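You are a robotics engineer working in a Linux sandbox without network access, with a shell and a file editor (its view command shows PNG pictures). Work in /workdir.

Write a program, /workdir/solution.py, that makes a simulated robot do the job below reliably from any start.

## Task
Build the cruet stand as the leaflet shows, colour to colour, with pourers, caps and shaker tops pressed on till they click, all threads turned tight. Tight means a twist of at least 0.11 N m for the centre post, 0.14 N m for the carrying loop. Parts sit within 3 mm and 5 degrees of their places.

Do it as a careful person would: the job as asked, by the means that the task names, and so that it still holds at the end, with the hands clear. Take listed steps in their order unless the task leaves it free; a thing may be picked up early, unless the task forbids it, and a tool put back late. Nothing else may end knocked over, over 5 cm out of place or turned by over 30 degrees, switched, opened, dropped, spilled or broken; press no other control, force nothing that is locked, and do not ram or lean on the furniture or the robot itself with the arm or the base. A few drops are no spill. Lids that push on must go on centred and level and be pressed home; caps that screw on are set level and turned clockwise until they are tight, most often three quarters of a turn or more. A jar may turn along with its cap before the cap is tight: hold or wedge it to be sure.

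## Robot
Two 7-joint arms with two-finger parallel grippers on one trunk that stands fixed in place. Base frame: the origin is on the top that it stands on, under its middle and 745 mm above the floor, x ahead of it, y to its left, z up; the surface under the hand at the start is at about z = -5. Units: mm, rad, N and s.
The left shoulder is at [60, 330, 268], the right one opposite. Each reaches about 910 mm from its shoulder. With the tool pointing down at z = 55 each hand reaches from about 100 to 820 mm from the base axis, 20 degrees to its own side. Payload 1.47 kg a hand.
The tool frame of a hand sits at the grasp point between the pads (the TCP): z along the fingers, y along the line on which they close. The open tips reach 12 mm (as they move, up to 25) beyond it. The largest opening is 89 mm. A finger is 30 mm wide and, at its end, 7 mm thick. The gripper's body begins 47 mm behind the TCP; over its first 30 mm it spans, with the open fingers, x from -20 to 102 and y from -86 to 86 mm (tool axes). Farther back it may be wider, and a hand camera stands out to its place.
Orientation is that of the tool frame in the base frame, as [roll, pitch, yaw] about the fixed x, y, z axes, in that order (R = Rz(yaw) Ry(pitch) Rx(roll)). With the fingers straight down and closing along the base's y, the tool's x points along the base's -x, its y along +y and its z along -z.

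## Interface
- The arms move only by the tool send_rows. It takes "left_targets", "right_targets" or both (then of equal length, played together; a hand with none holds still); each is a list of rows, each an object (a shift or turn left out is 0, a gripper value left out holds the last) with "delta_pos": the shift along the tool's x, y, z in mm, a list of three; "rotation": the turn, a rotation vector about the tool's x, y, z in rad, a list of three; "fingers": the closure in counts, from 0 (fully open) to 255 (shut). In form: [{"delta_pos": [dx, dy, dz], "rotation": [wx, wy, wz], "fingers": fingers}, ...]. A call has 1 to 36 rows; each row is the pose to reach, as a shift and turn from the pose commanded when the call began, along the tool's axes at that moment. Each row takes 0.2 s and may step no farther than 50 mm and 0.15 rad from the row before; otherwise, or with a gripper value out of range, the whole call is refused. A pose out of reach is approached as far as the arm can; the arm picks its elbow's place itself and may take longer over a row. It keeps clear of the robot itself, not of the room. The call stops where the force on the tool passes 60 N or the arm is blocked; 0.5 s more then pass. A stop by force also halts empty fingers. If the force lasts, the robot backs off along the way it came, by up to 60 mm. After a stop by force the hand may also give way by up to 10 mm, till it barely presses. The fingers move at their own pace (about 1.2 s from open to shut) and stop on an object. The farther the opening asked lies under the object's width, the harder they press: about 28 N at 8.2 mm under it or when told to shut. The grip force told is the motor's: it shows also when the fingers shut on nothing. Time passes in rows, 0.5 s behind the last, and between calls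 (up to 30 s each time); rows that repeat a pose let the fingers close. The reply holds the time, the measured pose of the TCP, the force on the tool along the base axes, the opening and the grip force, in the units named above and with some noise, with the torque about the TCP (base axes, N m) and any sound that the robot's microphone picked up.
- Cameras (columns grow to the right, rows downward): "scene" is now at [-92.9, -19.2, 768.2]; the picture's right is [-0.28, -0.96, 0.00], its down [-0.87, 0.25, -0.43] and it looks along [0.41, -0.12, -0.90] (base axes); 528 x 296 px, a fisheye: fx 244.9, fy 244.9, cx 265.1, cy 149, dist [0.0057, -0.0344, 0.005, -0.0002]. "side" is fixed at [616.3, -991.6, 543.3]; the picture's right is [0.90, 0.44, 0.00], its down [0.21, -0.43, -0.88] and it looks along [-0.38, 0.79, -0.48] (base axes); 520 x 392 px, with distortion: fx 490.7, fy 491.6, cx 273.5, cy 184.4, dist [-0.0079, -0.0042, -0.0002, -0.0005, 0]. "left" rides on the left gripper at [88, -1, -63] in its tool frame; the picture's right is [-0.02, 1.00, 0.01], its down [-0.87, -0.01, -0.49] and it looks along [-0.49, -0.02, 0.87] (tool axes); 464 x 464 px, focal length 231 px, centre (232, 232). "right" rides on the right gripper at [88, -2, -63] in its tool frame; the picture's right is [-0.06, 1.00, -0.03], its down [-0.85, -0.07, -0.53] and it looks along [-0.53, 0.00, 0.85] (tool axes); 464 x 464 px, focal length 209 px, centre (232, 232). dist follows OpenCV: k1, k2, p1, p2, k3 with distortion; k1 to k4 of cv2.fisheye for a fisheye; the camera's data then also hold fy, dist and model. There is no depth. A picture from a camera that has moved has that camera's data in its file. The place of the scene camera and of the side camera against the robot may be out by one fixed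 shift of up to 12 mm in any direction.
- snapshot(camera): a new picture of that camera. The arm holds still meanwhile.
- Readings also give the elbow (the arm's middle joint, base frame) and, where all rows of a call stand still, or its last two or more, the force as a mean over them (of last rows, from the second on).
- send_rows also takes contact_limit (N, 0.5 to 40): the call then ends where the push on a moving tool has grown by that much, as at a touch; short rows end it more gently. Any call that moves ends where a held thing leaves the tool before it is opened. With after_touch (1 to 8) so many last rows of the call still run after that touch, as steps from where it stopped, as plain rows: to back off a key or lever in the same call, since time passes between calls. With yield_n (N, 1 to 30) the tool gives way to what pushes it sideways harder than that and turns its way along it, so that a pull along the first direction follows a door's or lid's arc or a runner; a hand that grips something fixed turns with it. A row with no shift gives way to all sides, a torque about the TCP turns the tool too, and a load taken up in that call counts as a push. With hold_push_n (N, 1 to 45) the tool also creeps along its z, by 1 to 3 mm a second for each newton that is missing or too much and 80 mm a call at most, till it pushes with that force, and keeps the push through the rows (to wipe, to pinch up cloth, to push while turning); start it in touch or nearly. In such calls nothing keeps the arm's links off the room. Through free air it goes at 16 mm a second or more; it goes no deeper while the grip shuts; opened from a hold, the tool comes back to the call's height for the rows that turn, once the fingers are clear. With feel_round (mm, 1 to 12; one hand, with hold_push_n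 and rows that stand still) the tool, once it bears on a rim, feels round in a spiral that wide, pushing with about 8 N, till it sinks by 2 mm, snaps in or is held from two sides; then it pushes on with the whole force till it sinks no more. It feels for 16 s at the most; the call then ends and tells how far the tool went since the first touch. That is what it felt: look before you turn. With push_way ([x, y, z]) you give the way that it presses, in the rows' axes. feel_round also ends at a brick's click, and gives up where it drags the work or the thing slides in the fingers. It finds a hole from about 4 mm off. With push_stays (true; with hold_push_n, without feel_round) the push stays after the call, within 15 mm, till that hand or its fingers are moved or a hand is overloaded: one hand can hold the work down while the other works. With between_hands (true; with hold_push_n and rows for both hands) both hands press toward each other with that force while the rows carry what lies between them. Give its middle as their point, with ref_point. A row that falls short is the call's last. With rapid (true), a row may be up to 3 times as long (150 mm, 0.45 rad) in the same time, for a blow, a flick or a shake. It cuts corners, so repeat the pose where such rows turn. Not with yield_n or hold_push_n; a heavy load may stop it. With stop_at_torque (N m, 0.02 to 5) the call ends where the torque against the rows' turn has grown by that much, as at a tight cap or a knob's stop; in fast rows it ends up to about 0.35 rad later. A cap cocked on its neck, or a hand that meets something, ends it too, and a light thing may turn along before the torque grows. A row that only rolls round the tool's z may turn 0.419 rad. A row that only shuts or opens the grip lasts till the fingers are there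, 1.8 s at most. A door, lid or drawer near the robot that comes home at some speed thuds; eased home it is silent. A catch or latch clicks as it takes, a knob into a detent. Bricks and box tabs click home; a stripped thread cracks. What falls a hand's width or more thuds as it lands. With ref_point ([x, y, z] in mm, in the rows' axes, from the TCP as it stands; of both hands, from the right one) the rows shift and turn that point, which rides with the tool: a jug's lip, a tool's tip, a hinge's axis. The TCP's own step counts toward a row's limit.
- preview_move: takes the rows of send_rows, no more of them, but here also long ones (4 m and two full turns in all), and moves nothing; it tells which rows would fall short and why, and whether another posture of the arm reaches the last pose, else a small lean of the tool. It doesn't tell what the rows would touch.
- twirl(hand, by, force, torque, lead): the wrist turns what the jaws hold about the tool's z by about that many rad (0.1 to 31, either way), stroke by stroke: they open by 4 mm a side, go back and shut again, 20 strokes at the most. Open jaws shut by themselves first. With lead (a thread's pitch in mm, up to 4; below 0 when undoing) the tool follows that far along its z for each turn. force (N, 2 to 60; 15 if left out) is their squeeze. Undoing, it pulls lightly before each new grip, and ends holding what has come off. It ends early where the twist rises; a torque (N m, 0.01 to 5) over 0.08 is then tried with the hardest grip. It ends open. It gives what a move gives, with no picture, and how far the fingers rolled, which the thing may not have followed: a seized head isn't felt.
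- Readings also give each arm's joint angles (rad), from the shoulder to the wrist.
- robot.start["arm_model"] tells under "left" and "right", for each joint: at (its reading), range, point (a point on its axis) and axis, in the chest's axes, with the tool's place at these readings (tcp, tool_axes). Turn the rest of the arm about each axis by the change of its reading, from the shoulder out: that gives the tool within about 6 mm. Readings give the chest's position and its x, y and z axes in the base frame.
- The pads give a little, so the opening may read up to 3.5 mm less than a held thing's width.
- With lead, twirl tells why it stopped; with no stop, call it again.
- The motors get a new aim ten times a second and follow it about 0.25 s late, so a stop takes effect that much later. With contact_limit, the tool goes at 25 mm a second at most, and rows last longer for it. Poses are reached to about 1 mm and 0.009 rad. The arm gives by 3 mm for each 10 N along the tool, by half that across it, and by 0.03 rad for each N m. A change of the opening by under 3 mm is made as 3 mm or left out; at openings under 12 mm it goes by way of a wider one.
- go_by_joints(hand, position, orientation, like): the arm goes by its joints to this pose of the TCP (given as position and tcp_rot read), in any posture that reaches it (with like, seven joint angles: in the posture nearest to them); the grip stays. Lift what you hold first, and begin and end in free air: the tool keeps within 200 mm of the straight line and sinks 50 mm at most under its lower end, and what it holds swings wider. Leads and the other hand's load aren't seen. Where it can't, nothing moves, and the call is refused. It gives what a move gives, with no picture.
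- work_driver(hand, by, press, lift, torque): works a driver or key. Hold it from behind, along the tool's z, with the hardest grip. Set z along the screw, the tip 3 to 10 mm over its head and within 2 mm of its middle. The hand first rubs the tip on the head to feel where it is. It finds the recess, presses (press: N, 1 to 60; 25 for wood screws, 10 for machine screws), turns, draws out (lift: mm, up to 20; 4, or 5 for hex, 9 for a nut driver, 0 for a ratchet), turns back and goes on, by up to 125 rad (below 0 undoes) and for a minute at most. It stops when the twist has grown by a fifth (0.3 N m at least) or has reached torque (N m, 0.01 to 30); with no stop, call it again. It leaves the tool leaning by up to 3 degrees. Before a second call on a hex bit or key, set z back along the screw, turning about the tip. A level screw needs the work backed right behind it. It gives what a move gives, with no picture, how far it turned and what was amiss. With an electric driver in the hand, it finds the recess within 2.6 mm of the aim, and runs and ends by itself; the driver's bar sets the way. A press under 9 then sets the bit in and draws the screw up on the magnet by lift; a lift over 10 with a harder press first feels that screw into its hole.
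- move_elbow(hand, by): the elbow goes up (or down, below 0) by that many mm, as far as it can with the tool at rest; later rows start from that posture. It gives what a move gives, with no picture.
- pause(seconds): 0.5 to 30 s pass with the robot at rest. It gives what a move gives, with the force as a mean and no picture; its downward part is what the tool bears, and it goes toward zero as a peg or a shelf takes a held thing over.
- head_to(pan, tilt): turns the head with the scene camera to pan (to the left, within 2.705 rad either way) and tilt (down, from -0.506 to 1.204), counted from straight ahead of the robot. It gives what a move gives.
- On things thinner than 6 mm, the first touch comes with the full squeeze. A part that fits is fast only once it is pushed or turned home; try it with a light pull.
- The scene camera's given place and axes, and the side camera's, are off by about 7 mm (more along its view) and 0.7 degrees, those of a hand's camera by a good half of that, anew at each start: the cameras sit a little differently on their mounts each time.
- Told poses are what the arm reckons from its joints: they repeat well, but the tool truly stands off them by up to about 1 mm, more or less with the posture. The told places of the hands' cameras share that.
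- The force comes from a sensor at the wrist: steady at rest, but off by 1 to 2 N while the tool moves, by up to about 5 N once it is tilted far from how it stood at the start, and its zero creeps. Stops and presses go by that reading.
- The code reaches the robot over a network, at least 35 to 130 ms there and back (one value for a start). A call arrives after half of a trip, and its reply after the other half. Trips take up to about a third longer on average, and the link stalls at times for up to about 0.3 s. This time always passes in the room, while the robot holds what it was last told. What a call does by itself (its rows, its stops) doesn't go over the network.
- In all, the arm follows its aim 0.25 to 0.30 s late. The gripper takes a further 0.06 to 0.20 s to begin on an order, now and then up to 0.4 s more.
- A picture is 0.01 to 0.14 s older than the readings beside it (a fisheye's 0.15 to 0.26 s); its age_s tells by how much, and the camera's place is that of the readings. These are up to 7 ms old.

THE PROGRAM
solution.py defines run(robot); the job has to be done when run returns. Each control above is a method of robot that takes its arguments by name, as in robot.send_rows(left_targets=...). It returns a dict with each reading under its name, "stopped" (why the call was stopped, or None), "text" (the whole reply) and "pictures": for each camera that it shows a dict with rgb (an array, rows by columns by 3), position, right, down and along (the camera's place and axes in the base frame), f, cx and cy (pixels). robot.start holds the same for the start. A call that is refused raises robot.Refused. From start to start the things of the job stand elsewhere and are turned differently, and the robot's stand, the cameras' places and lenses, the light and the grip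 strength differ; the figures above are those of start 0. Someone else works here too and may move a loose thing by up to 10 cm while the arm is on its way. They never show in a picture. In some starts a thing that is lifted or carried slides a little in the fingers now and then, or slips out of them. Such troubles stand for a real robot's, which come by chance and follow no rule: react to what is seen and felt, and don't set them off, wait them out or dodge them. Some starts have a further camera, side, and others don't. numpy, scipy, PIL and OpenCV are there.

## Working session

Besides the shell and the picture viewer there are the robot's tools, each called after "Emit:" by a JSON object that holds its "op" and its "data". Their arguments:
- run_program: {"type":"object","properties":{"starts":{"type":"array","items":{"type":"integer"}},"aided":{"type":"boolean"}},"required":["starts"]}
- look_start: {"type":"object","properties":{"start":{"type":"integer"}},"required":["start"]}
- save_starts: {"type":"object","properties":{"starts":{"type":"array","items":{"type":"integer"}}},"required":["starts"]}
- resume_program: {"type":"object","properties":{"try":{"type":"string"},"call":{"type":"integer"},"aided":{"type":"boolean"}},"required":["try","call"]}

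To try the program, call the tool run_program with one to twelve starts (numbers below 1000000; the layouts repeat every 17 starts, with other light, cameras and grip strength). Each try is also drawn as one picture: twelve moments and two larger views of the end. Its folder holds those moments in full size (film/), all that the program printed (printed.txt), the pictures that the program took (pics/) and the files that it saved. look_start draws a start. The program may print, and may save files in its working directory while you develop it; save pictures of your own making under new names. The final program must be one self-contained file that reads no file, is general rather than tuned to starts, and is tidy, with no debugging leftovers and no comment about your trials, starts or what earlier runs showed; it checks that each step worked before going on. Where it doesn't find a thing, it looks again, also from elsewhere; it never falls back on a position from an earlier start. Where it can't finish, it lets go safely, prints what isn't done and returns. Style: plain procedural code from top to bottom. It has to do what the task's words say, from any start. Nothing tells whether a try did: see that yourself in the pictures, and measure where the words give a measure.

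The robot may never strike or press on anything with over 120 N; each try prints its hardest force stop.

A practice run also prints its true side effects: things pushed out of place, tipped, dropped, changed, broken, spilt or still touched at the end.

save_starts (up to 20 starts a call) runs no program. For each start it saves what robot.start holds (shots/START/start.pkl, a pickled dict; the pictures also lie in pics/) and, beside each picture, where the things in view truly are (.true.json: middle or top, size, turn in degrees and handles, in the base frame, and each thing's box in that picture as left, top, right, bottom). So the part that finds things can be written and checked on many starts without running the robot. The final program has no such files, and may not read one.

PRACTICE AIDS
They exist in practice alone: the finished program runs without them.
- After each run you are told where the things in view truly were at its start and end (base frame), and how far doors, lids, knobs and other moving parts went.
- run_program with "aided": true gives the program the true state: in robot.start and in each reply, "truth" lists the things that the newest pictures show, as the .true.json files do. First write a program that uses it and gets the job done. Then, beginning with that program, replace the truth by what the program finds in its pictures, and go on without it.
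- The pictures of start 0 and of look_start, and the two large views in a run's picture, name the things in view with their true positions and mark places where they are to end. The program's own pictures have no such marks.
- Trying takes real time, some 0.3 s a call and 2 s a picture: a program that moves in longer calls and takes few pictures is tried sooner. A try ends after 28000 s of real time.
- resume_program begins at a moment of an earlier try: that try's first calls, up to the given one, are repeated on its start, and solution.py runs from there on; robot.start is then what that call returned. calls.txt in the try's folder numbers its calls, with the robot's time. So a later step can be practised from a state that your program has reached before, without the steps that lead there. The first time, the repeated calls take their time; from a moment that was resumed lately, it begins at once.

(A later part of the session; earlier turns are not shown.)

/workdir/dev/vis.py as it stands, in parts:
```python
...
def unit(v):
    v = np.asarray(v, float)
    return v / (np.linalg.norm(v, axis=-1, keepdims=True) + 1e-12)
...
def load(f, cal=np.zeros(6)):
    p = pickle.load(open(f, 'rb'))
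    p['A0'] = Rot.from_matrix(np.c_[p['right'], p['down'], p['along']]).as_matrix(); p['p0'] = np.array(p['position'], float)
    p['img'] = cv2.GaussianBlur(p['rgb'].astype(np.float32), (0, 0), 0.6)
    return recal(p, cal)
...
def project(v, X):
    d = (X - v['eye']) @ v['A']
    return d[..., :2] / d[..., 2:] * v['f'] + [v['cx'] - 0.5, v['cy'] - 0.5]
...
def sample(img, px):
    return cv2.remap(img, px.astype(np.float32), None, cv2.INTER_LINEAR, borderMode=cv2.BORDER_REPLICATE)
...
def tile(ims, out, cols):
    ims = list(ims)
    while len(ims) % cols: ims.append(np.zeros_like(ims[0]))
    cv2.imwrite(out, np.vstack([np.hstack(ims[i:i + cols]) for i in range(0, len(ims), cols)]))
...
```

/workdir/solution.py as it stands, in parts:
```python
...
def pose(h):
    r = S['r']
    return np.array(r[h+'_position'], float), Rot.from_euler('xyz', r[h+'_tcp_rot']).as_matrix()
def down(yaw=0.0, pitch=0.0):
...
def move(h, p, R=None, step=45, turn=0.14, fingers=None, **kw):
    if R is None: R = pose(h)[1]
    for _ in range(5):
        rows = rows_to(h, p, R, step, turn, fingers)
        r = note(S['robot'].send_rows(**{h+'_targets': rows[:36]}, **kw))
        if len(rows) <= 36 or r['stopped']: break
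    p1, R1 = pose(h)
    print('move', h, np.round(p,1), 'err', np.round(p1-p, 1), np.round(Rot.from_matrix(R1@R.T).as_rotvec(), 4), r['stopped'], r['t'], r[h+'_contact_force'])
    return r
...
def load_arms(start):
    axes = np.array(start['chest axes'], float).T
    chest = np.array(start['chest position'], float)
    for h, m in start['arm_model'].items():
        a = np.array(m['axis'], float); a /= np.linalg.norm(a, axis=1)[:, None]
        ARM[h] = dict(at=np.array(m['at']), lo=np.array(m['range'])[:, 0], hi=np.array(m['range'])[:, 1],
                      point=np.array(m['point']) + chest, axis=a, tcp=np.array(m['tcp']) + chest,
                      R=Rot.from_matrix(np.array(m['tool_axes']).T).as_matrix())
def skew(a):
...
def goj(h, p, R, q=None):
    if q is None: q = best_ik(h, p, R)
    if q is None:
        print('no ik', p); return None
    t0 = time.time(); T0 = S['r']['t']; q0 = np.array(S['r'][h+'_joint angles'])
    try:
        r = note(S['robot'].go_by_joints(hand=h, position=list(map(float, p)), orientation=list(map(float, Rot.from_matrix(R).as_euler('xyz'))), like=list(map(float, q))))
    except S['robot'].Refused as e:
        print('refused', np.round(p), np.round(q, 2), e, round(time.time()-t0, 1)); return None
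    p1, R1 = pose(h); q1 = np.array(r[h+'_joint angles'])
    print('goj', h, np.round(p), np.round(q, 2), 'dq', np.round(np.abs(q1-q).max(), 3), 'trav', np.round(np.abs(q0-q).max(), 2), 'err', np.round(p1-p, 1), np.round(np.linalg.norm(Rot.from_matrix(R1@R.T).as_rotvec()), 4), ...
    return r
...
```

```bash
cd /workdir/dev
cat > g4.py <<'EOF'
from vis import *
cal=[-0.84,2.08,1.18,.9,.16,.23]
def ortho(v,o,ax,ay,xr,yr,sc=2.5,step=20,gain=2.0):
    xs=np.arange(xr[0],xr[1],1/sc); ys=np.arange(yr[0],yr[1],1/sc)
    X=np.array(o)+xs[None,:,None]*np.array(ax)+ys[:,None,None]*np.array(ay)
    im=sample(v['rgb'].astype(np.float32),project(v,X))
    im=(np.clip(im/255,0,1)**(1/gain)*255)[:,:,::-1].astype(np.uint8).copy()
    for a in range(-1000,1000,step):
        for b in range(-1000,1000,step):
            cv2.circle(im,(int((a-xr[0])*sc),int((b-yr[0])*sc)),1 if a and b else 2,(0,255,255) if a and b else (0,0,255),-1)
    return im
if __name__=='__main__':
    ims=[ortho(load(f'../runs/007_start0/hand{i}.pkl',cal),[400,100,250],[1,0,0],[0,0,-1],(-130,120) if i==0 else (-100,100),(-310,40)) for i in range(3)]
    cv2.imwrite('/tmp/m.png',np.hstack(ims))
EOF
python3 g4.py
```

```text
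(no output)
```

View /tmp/m.png

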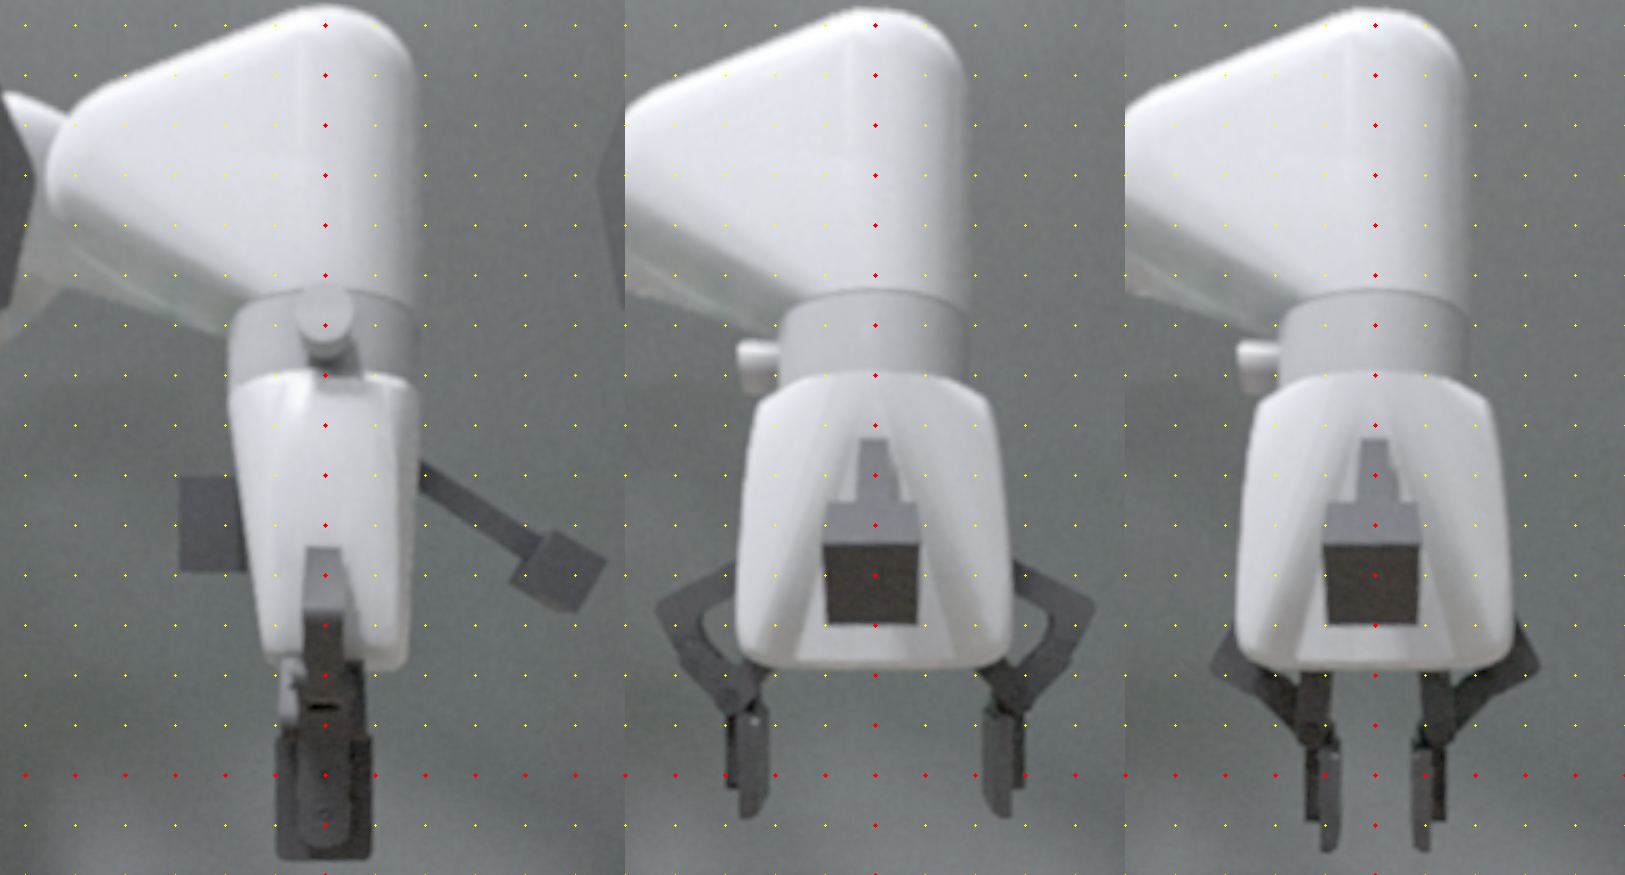

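```bash
cd /workdir/dev
cat > g5.py <<'EOF'
from g4 import *
calL=[-2.38,2.57,2.52,2.05,-1.01,-1.03]
L=lambda n,c=cal: load(f'../runs/005_start0/{n}.pkl',c)
def axis(yaw,tilt):
    return Rot.from_euler('z',yaw,degrees=True).apply([np.sin(np.radians(tilt)),0,np.cos(np.radians(tilt))])
def side(v,o,a,xr,yr,sc):
    a=unit(a); s=unit(np.cross(a,v['eye']-o))
    return ortho(v,o,s,-a,xr,yr,sc,10,1.5)
r1=[side(L('cruet1'),[419,-445,3.3],UP,(-30,30),(-110,10),4),side(L('cruet1'),[519,-486,3.3],UP,(-30,30),(-110,10),4),side(L('sleeve1'),[365,-325,3.3],UP,(-30,30),(-110,10),4),
    cv2.resize(side(L('b2'),[318,-8,3.3],UP,(-40,40),(-150,10),3),(240,480)),cv2.resize(side(load('../runs/007_start0/own175.pkl',calL),[318,-8,3.3],UP,(-40,40),(-150,10),3),(240,480))]
r1.append(cv2.resize(ortho(L('plate0',calL),[413,128,17],[1,0,0],[0,-1,0],(-95,95),(-95,95),3,10,1.2),(480,480)))
r2=[ortho(L('loop0'),[470,-197,12],[1,0,0],[0,-1,0],(-35,35),(-35,35),6,10,1.2),ortho(L('pourer0'),[271,-379,16],axis(69,90),axis(-21,90),(-35,35),(-35,35),6,10,1.2),
    ortho(L('top0'),[340,-400,16],[1,0,0],[0,-1,0],(-35,35),(-35,35),6,10,1.2),side(L('plate2',calL),[413,128,11],UP,(-35,35),(-35,35),6)]
cv2.imwrite('/tmp/m.png',np.vstack([np.hstack(r1),np.hstack([i[:420,:420] for i in r2])]))
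EOF
python3 g5.py
```

```text
(no output)
```

View /tmp/m.png

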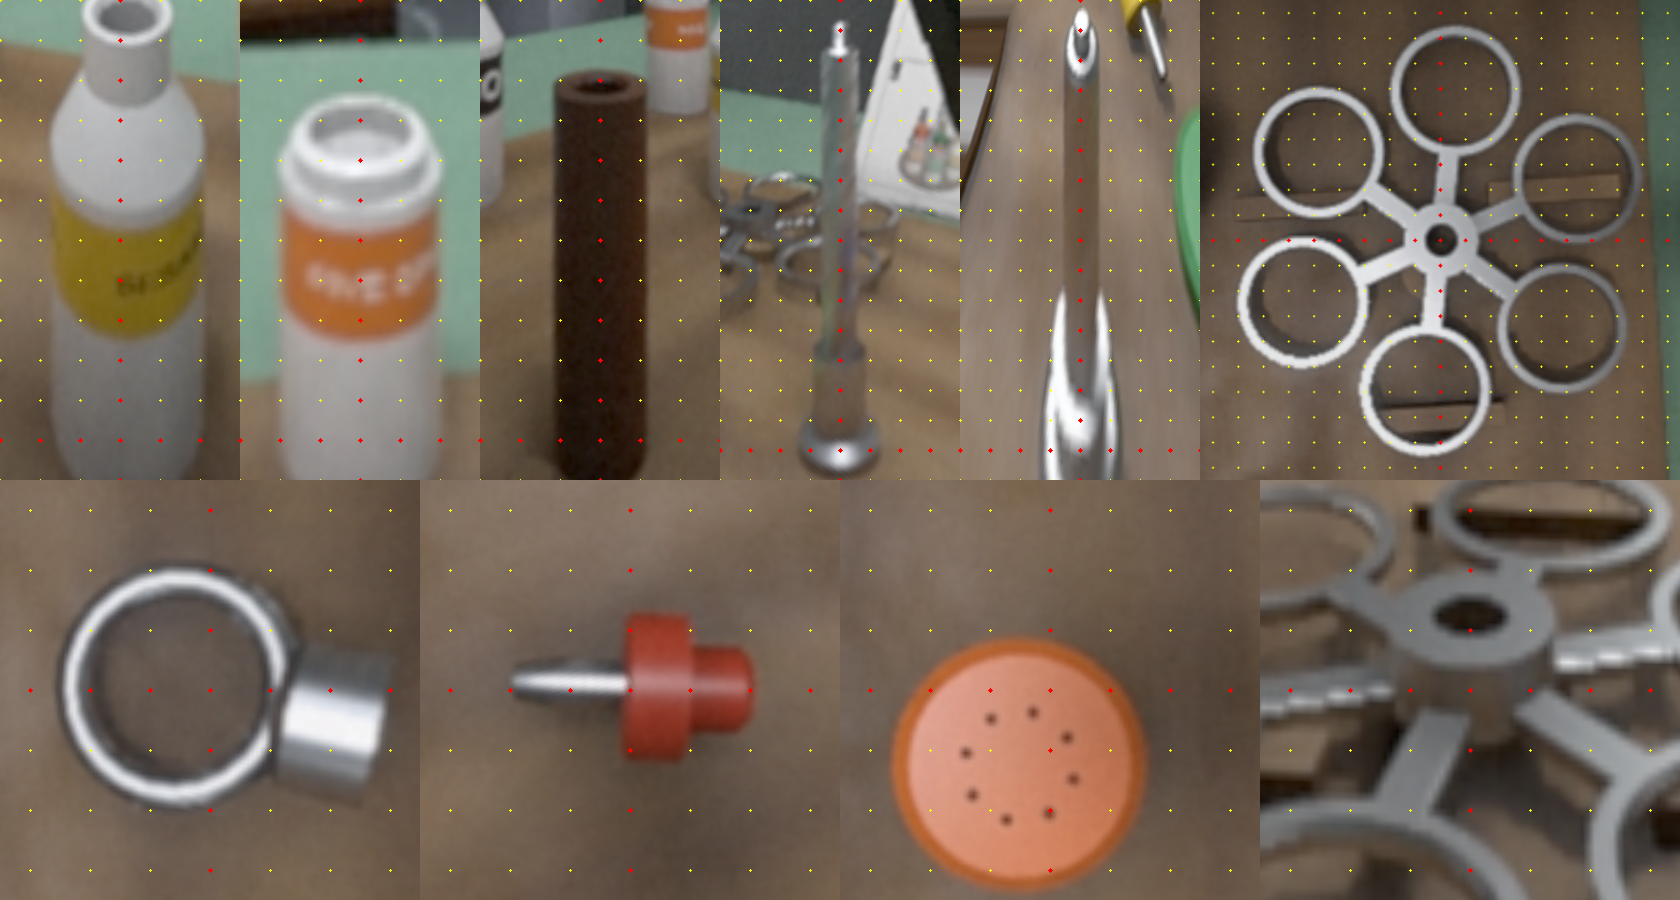

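```bash
cd /workdir/dev
cat > p1_head.py <<'EOF'
"""Builds the cruet stand in the leaflet's order.

The hand cameras find the parts and are calibrated on the wells of the base. Each part is measured
from close by, taken with a grip that also suits its place, set there by touch, and then checked.
Lengths are in mm, angles in rad and forces in N; places are in the robot's base frame.
"""
import cv2
import numpy as np
from scipy.spatial.transform import Rotation as Rot

HANDS = ('left', 'right')
UP = np.array([0.0, 0.0, 1.0])

# All that is known in this run: the robot, its last readings, the parts and what stands around.
W = {}


def unit(v):
    v = np.asarray(v, float)
    return v / (np.linalg.norm(v, axis=-1, keepdims=True) + 1e-12)


def turn(axis, angle):
    return Rot.from_rotvec(unit(axis) * angle).as_matrix()


def heading(angle):
    return np.array([np.cos(angle), np.sin(angle), 0.0])


def bearing(v):
    return np.arctan2(v[1], v[0])


def wrap(angle):
    return (angle + np.pi) % (2 * np.pi) - np.pi


def tool_axes(yaw, tilt=0.0):
    """Fingers down and the camera on the side of yaw; a tilt over 0 raises the camera's side."""
    return turn(UP, yaw) @ turn([0, 1, 0], -tilt) @ np.diag([1.0, -1.0, -1.0])
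EOF
cat > p2_arm.py <<'EOF'


# ---------------------------------------------------------------- kinematics

def load_arms(start):
    chest = np.array(start['chest position'], float)
    for hand in HANDS:
        model = start['arm_model'][hand]
        axis = unit(model['axis'])
        W['arm'][hand] = dict(
            at=np.array(model['at']), low=np.array(model['range'])[:, 0], high=np.array(model['range'])[:, 1],
            point=np.array(model['point']) + chest, axis=axis, cross=[np.cross(np.eye(3), a) for a in axis],
            tcp=np.array(model['tcp']) + chest, axes=Rot.from_matrix(np.array(model['tool_axes']).T).as_matrix())


def forward(hand, q):
    """For rows of joint angles: the TCP, the tool's axes, and a point and the axis of each joint."""
    arm, q = W['arm'][hand], np.atleast_2d(q)
    R, shift = np.tile(np.eye(3), (len(q), 1, 1)), np.zeros((len(q), 3))
    points, axes = np.zeros((len(q), 7, 3)), np.zeros((len(q), 7, 3))
    for j in range(7):
        points[:, j] = R @ arm['point'][j] + shift
        axes[:, j] = R @ arm['axis'][j]
        K, angle = arm['cross'][j], (q[:, j] - arm['at'][j])[:, None, None]
        R = R @ (np.eye(3) + np.sin(angle) * K + (1 - np.cos(angle)) * (K @ K))
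        shift = points[:, j] - R @ arm['point'][j]
    return R @ arm['tcp'] + shift, R @ arm['axes'], points, axes


EASY_POSTURE = np.array([0, -0.2, 0, 2.1, 0, 1.2, 0])
EASY_WEIGHT = np.array([0.3, 0.6, 0.7, 0.3, 0.45, 0.35, 0.15])


def inverse(hand, p, R, q, steps, relax=0):
    """Joint angles near q for tool poses. The first `relax` steps also draw toward an easy posture."""
    arm, q = W['arm'][hand], np.atleast_2d(q).copy()
    for step in range(steps):
        tcp, axes, points, joint_axes = forward(hand, q)
        error = np.hstack([(p - tcp) / 250, Rot.from_matrix(R @ axes.transpose(0, 2, 1)).as_rotvec()])
        J = np.concatenate([np.cross(joint_axes, tcp[:, None] - points) / 250, joint_axes], 2)
        pull = np.zeros_like(q)
        if step < relax:
            pull = 0.5 * (np.clip(q, arm['low'] + 0.4, arm['high'] - 0.4) - q) + 0.15 * EASY_WEIGHT ** 2 * (EASY_POSTURE - q)
        rest = error - np.einsum('njk,nj->nk', J, pull)
        dq = pull + (J @ np.linalg.solve(J.transpose(0, 2, 1) @ J + 1e-3 * np.eye(6), rest[:, :, None]))[:, :, 0]
        q += dq / np.maximum(1, np.abs(dq).max(1) / 0.6)[:, None]
        if relax:
            q[:, ::2] = wrap(q[:, ::2])
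    return q, (np.linalg.norm(error, axis=1) < 4e-3) & (joint_room(hand, q) > 0.04)


def joint_room(hand, q):
    arm = W['arm'][hand]
    return np.minimum(q - arm['low'], arm['high'] - q).min(-1)


# ---------------------------------------------------------------- clearance

def tip_reach(width):
    """How far the finger tips stand beyond the TCP at an opening."""
    return np.sqrt(55.0 ** 2 - (width / 2 - 9.0) ** 2) - 30.0


def hand_balls(width):
    """Balls (x, y, z, radius) that fill the hand, in its tool frame; those of the fingers come first."""
    tip, balls = tip_reach(width), []
    for side in (-1, 1):
        balls += [(x, side * (width / 2 + 3.5), tip - z, 3.5) for x in (-12, -4, 4, 12) for z in (3, 12, 23, 35)]
        balls += [(x, side * (width / 2 + 9), tip - z, 5) for x in (-5, 5) for z in (18, 32)]
    for side in (-1, 1):
        balls += [(0, side * (width / 2 + 12), tip - 47, 14), (0, side * (width / 2 + 26), tip - 61, 13),
                  (0, side * (56 + 0.25 * width), -33 - 0.38 * width, 13)]
    for z in (-56, -74, -94, -116, -138):
        back, front = -12 + 0.16 * (z + 56), 21 - 0.08 * (z + 56)
        balls += [(x, y, z, 12) for x in (back, front) for y in (-43, -26, -9, 9, 26, 43)]
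        balls += [(4, y, z, 12) for y in ((-43, -26, -9, 9, 26, 43) if z == -56 else (-43, 43))]
    balls += [(x, y, z, 9) for x in (-51, -38) for y in (-16, 0, 16) for z in (-88, -101, -114)]
    balls += [(93, 0, -79, 27), (72, 0, -97, 12), (52, 0, -111, 12), (0, 45, -165, 14), (0, -45, -165, 14)]
    balls += [(0, 0, z, 46) for z in (-165, -200, -235, -268)]
    return np.array(balls, float)


FINGER_BALLS = 40


def arm_balls(points):
    """Balls round the links from the shoulder to the wrist, for rows of joint points."""
    shoulder, upper, elbow, wrist = points[:, 1], points[:, 2], points[:, 3], points[:, 5]
    middles = [shoulder, (shoulder + upper) / 2, (upper + elbow) / 2]
    middles += [elbow + t * (wrist - elbow) for t in (0.25, 0.5, 0.75, 1.0)]
    return np.stack(middles, 1), np.array([95.0, 85, 105, 100, 85, 70, 68])


def block(middle, half, radius=0.0, axes=np.eye(3), name=''):
    """An obstacle: a box whose edges along its z are rounded by radius, so also a cylinder."""
    return dict(middle=np.array(middle, float), half=np.array(half, float), radius=radius, axes=axes, name=name)


def block_distance(b, X):
    d = np.abs((X - b['middle']) @ b['axes']) - b['half']
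    x, y, z = d[..., 0], d[..., 1], d[..., 2]
    flat = np.hypot(np.maximum(x, 0), np.maximum(y, 0)) + np.minimum(np.maximum(x, y), 0) - b['radius']
    return np.hypot(np.maximum(flat, 0), np.maximum(z, 0)) + np.minimum(np.maximum(flat, z), 0)


def gaps(X, radii, blocks):
    """The free space round each ball, up to 40 mm."""
    gap = np.full(X.shape[:-1], 40.0)
    middle = X.mean(-2)
    extent = (np.linalg.norm(X - middle[:, None], axis=-1) + radii).max(-1)
    for b in blocks:
        near = block_distance(b, middle) < extent + 40
        if near.any():
            gap[near] = np.minimum(gap[near], block_distance(b, X[near]) - radii)
    return gap


def tool_gaps(p, R, balls, blocks):
    return gaps(balls[:, :3] @ R.transpose(0, 2, 1) + p[:, None], balls[:, 3], blocks)


def robot_blocks():
    blocks = [block([0, 0, 30], [0, 0, 45], 56), block([0, 0, 105], [78, 26, 22]), block([-35, 0, 450], [45, 0, 380], 30)]
    for hand in HANDS:
        x, y, z = W['arm'][hand]['point'][0]
        blocks += [block([x, y, z / 2], [0, 0, z / 2], 56), block([x, y, 0], [0, 0, 12], 65)]
    return blocks


def posture_gaps(hand, q, blocks, other_q):
    """The least free space of an arm's links, and of its hand toward the robot's own arms."""
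    tcp, axes, points, _ = forward(hand, q)
    links, radii = arm_balls(points)
    gap = gaps(links[:, 2:], radii[2:], blocks).min(1)
    spine = np.array([[0, 0, 0], [0, 0, -90], [90, 0, -80], [0, 0, -170], [0, 0, -260.0]])
    spine_radii = np.array([45.0, 68, 25, 48, 48])
    own = np.concatenate([links, spine @ axes.transpose(0, 2, 1) + tcp[:, None]], 1)
    radii = np.r_[radii, spine_radii]
    gap = np.minimum(gap, (np.linalg.norm(own[:, 6:] - own[:, :1], axis=2) - radii[6:] - 80).min(1))
    tcp, axes, points, _ = forward(other_hand(hand), other_q)
    other = np.vstack([arm_balls(points)[0][0], spine @ axes[0].T + tcp])
    between = np.linalg.norm(own[:, :, None] - other, axis=3) - radii[:, None] - radii
    return np.minimum(gap, between.min((1, 2)))


# ---------------------------------------------------------------- moving

def other_hand(hand):
    return HANDS[1 - HANDS.index(hand)]


def joints(hand):
    return np.array(W['reply'][hand + '_joint angles'], float)


def opening(hand):
    return W['reply'][hand + '_width']


def force(hand):
    return np.array(W['reply'][hand + '_contact_force'], float)


def tool_pose(hand):
    reply = W['reply']
    return np.array(reply[hand + '_position'], float), Rot.from_euler('xyz', reply[hand + '_tcp_rot']).as_matrix()


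def take_reply(hand, reply, aim):
    """Keeps the readings, and the pose that the next rows count from."""
    W['reply'] = reply
    p, R = tool_pose(hand)
    astray = aim is None or reply['stopped'] or 'out of reach' in reply['text']
    W['aim'][hand] = (p, R) if astray else aim
    log_reply(hand, reply, aim)  # DEV
    return reply


def rows_along(hand, poses, step, swing=0.14):
    """Rows that lead through the poses in straight lines."""
    p0, R0 = W['aim'][hand]
    rows, (p1, R1) = [], (p0, R0)
    for p, R in poses:
        w = Rot.from_matrix(R1.T @ R).as_rotvec()
        count = int(max(1, np.ceil(np.linalg.norm(p - p1) / step), np.ceil(np.linalg.norm(w) / swing)))
        for t in np.arange(1, count + 1) / count:
            rotation = Rot.from_matrix(R0.T @ R1) * Rot.from_rotvec(t * w)
            rows.append(dict(delta_pos=(R0.T @ (p1 + t * (p - p1) - p0)).tolist(), rotation=rotation.as_rotvec().tolist()))
        p1, R1 = p, R
    return rows


def slide(hand, p, R=None, step=40.0, swing=0.14, **options):
    """Moves the tool in a straight line."""
    R = W['aim'][hand][1] if R is None else R
    step = max(step, np.linalg.norm(p - W['aim'][hand][0]) / 35)
    rows = rows_along(hand, [(p, R)], step, swing)
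    return take_reply(hand, W['robot'].send_rows(**{hand + '_targets': rows}, **options), (np.array(p), R))


def set_opening(hand, width):
    counts = int(np.clip(round(255 * (1 - width / 89.0)), 0, 255))
    return take_reply(hand, W['robot'].send_rows(**{hand + '_targets': [dict(fingers=counts)]}), W['aim'][hand])


def in_reach(hand, poses):
    """Whether the robot itself would follow these poses from where the hand is."""
    rows = rows_along(hand, poses, 25.0, 0.3)
    return 'fall short' not in W['robot'].preview_move(**{hand + '_targets': rows[:36]})['text']


def leg_gap(hand, q0, q1, balls, blocks):
    """The free space along a straight way in the joints, less what is wanted that far from its ends."""
    count = int(np.abs(q1 - q0).max() / 0.05) + 3
    q = np.linspace(q0, q1, count)
    tcp, axes = forward(hand, q)[:2]
    gap = np.minimum(tool_gaps(tcp, axes, balls, blocks).min(1), 15 + posture_gaps(hand, q, blocks, joints(other_hand(hand))))
    from_end = 3.0 * np.arange(count)
    wanted = np.minimum(22, np.minimum(gap[0] - 4 + from_end, gap[-1] - 4 + from_end[::-1]))
    return (gap - wanted).min()


def raised(hand, q):
    """Postures with the tool higher up, as far as the arm can follow."""
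    tcp, axes = forward(hand, q)[:2]
    found = []
    for rise in (70, 140, 210):
        q, ok = inverse(hand, tcp + rise * UP, axes, q, 8)
        if not ok[0] or tcp[0, 2] + rise > 470:
            break
        found.append(q[0])
    return found


def swing_to(hand, q):
    """One straight way in the joints, in pieces short enough for the robot to take it as it is."""
    way = np.linspace(joints(hand), q, 21)
    tcp, axes = forward(hand, way)[:2]
    bulge = np.linalg.norm(tcp - np.linspace(tcp[0], tcp[-1], 21), axis=1).max()
    if bulge > 150 or tcp[:, 2].min() < min(tcp[0, 2], tcp[-1, 2]) - 35:
        return swing_to(hand, way[10]) and swing_to(hand, q)
    try:
        reply = W['robot'].go_by_joints(hand=hand, position=tcp[-1].tolist(), like=q.tolist(),
                                        orientation=Rot.from_matrix(axes[-1]).as_euler('xyz').tolist())
    except W['robot'].Refused as e:
        log('refused', hand, q, joints(hand), e)  # DEV
        return False
    return not take_reply(hand, reply, (tcp[-1], axes[-1]))['stopped']


def travel(hand, q):
    """Takes the arm to a posture on a way that keeps it, and what it holds, clear of all else."""
    blocks, q0 = obstacles(), joints(hand)
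    balls = np.vstack([hand_balls(opening(hand)), held_balls(hand)])
    routes = [[q]]
    if leg_gap(hand, q0, q, balls, blocks) < 0:
        starts, ends = [[]] + [[a] for a in raised(hand, q0)], [[]] + [[b] for b in raised(hand, q)]
        high = (q0 + q) / 2 * [1, 0, 1, 0, 1, 1, 1] + [0, -0.45, 0, 1.9, 0, 0, 0]
        rest = np.r_[W['park'][hand][:6], high[6]]
        routes = [a + m + b + [q] for a in starts for b in ends for m in ([], [high], [rest])]
        routes.sort(key=lambda r: np.abs(np.diff([q0] + r, axis=0)).max(1).sum() + 0.7 * len(r))
    known, refusals = {}, 0
    for route in routes:
        for a, b in zip([q0] + route, route):
            key = a.tobytes() + b.tobytes()
            if key not in known:
                known[key] = leg_gap(hand, a, b, balls, blocks) >= 0
            if not known[key]:
                break
        else:
            return all(swing_to(hand, via) for via in route)
    log('no route', hand, q0, q)  # DEV
    return False


def park(hand):
    if np.abs(joints(hand) - W['park'][hand])[:6].max() > 0.25:
        return travel(hand, np.r_[W['park'][hand][:6], np.clip(joints(hand)[6], -1.5, 1.5)])
    return True


def find_postures(hand, p, R, blocks):
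    """For paths of tool poses (paths x poses): the best joint angles at the first pose, and their cost.

    The cost is infinite where the arm can't follow a path."""
    count, length = p.shape[:2]
    wrist = p[:, -1] - 247 * R[:, -1, :, 2] - W['arm'][hand]['point'][0]
    toward = np.arctan2(wrist[:, 1], wrist[:, 0]) * W['arm'][hand]['axis'][0, 2]
    seeds = np.array([[0, -0.2, 0, 2.1, 0, 1.2, 0], [0.8, -0.5, -0.8, 2.4, -0.6, 1.2, 0], [-0.8, -0.5, 0.8, 2.4, 0.6, 1.2, 0],
                      [0, 0.2, 0, 2.1, 2.0, 0.6, -2], [0, 0.2, 0, 2.1, -2.0, 0.6, 2]])
    index = np.repeat(np.arange(count), len(seeds))
    q = np.tile(seeds, (count, 1))
    q[:, 0] += toward[index]
    q, ok = inverse(hand, p[index, -1], R[index, -1], q, 24, relax=19)
    cost = np.zeros(len(q))
    for k in range(length - 1, -1, -1):
        q, index, cost = q[ok], index[ok], cost[ok]
        if not len(q):
            return np.zeros((count, 7)), np.full(count, np.inf)
        before = q
        q, ok = inverse(hand, p[index, k], R[index, k], q, 6)
        gap = posture_gaps(hand, q, blocks, W['park'][other_hand(hand)])
        ok &= (gap > 0) & (np.abs(q - before)[:, :6].max(1) < 0.7)
        strain = (((q - EASY_POSTURE) * EASY_WEIGHT) ** 2).sum(1) + 12 * np.maximum(0.3 - joint_room(hand, q), 0)
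        cost = np.maximum(cost, strain + 0.06 * (40 - gap) + 8 * np.maximum(0.7 - q[:, 3], 0))
    cost = np.where(ok, cost + 0.3 * np.abs(q - joints(hand)).max(1), np.inf)
    best_q, best = np.zeros((count, 7)), np.full(count, np.inf)
    order = np.argsort(-cost)
    best_q[index[order]], best[index[order]] = q[order], cost[order]
    return best_q, best


def begin(robot):
    W.clear()
    W.update(robot=robot, reply=robot.start, arm={}, aim={}, park={}, held={}, parts={}, fixtures=[],
             mount={hand: np.zeros(6) for hand in HANDS})
    load_arms(robot.start)
    for hand in HANDS:
        W['aim'][hand] = tool_pose(hand)
        place = W['arm'][hand]['point'][0] * [1, 1.15, 0] + [260, 0, 390]
        W['park'][hand] = inverse(hand, place, tool_axes(0), EASY_POSTURE, 30, relax=20)[0][0]
EOF
cat > devlog.py <<'EOF'


import time as _time  # DEV
np.set_printoptions(suppress=True, linewidth=250, precision=2)  # DEV
_LOG = {'n': 0, 't0': _time.time()}  # DEV


def log(*a):  # DEV
    if 'f' not in _LOG:  # DEV
        _LOG['f'] = open('log.txt', 'w')  # DEV
    a = [round(float(x), 2) if isinstance(x, (float, np.floating)) else x for x in a]  # DEV
    print('[%.1f %d]' % (W.get('reply', {}).get('t', 0), _time.time() - _LOG['t0']), *a, file=_LOG['f'], flush=True)  # DEV


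def log_reply(hand, r, aim):  # DEV
    skip = ('t:', 'left_', 'right_', 'chest', 'head ', 'stops so far', 'left joints allow', 'right joints allow')  # DEV
    p, R = tool_pose(hand)  # DEV
    log('   .', hand, p, 'e', None if aim is None else p - aim[0], 'F', force(hand), 'T', np.array(r[hand + '_wrist_torque']), 'w', opening(hand), r[hand + '_grip_force'], *[l for l in r['text'].split('\n') if not l.startswith(skip)])  # DEV
EOF
cat > e5.py <<'EOF'
import pickle
def obstacles(): return robot_blocks() + [block([400,0,0],[600,1000,160]), block([800,0,0],[170,1000,260])]
def held_balls(hand): return np.zeros((0,4))
def snap(c, name):
    p = dict(W['robot'].snapshot(camera=c)['pictures'][c]); p['cam']=c
    if c in HANDS:
        p['tcp'], p['R'] = tool_pose(c); p['width'] = opening(c)
    p['q']={h:joints(h) for h in HANDS}
    pickle.dump(p, open(name+'.pkl', 'wb'))
def go(hand, p, R):
    q, c = find_postures(hand, np.array(p,float)[None,None], R[None,None], obstacles())
    log('go', hand, p, q[0], c[0])
    return np.isfinite(c[0]) and travel(hand, q[0])
def run(robot):
    begin(robot)
    for h in HANDS + HANDS: park(h)
    for h, s in (('left', 1), ('right', -1)):
        for i, (x, y, yaw, tilt) in enumerate(((230, 460, 0.4, 0.2), (440, 420, 0.1, 0.35), (440, 130, 0, 0.35), (220, 120, -0.3, 0.25))):
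            if go(h, [x, s*y, 320], tool_axes(s*yaw, tilt)): snap(h, 's%s%d' % (h, i))
        park(h)
    snap('scene', 'scene')
EOF
cat p1_head.py devlog.py p2_arm.py e5.py > ../solution.py
```

```text
(no output)
```

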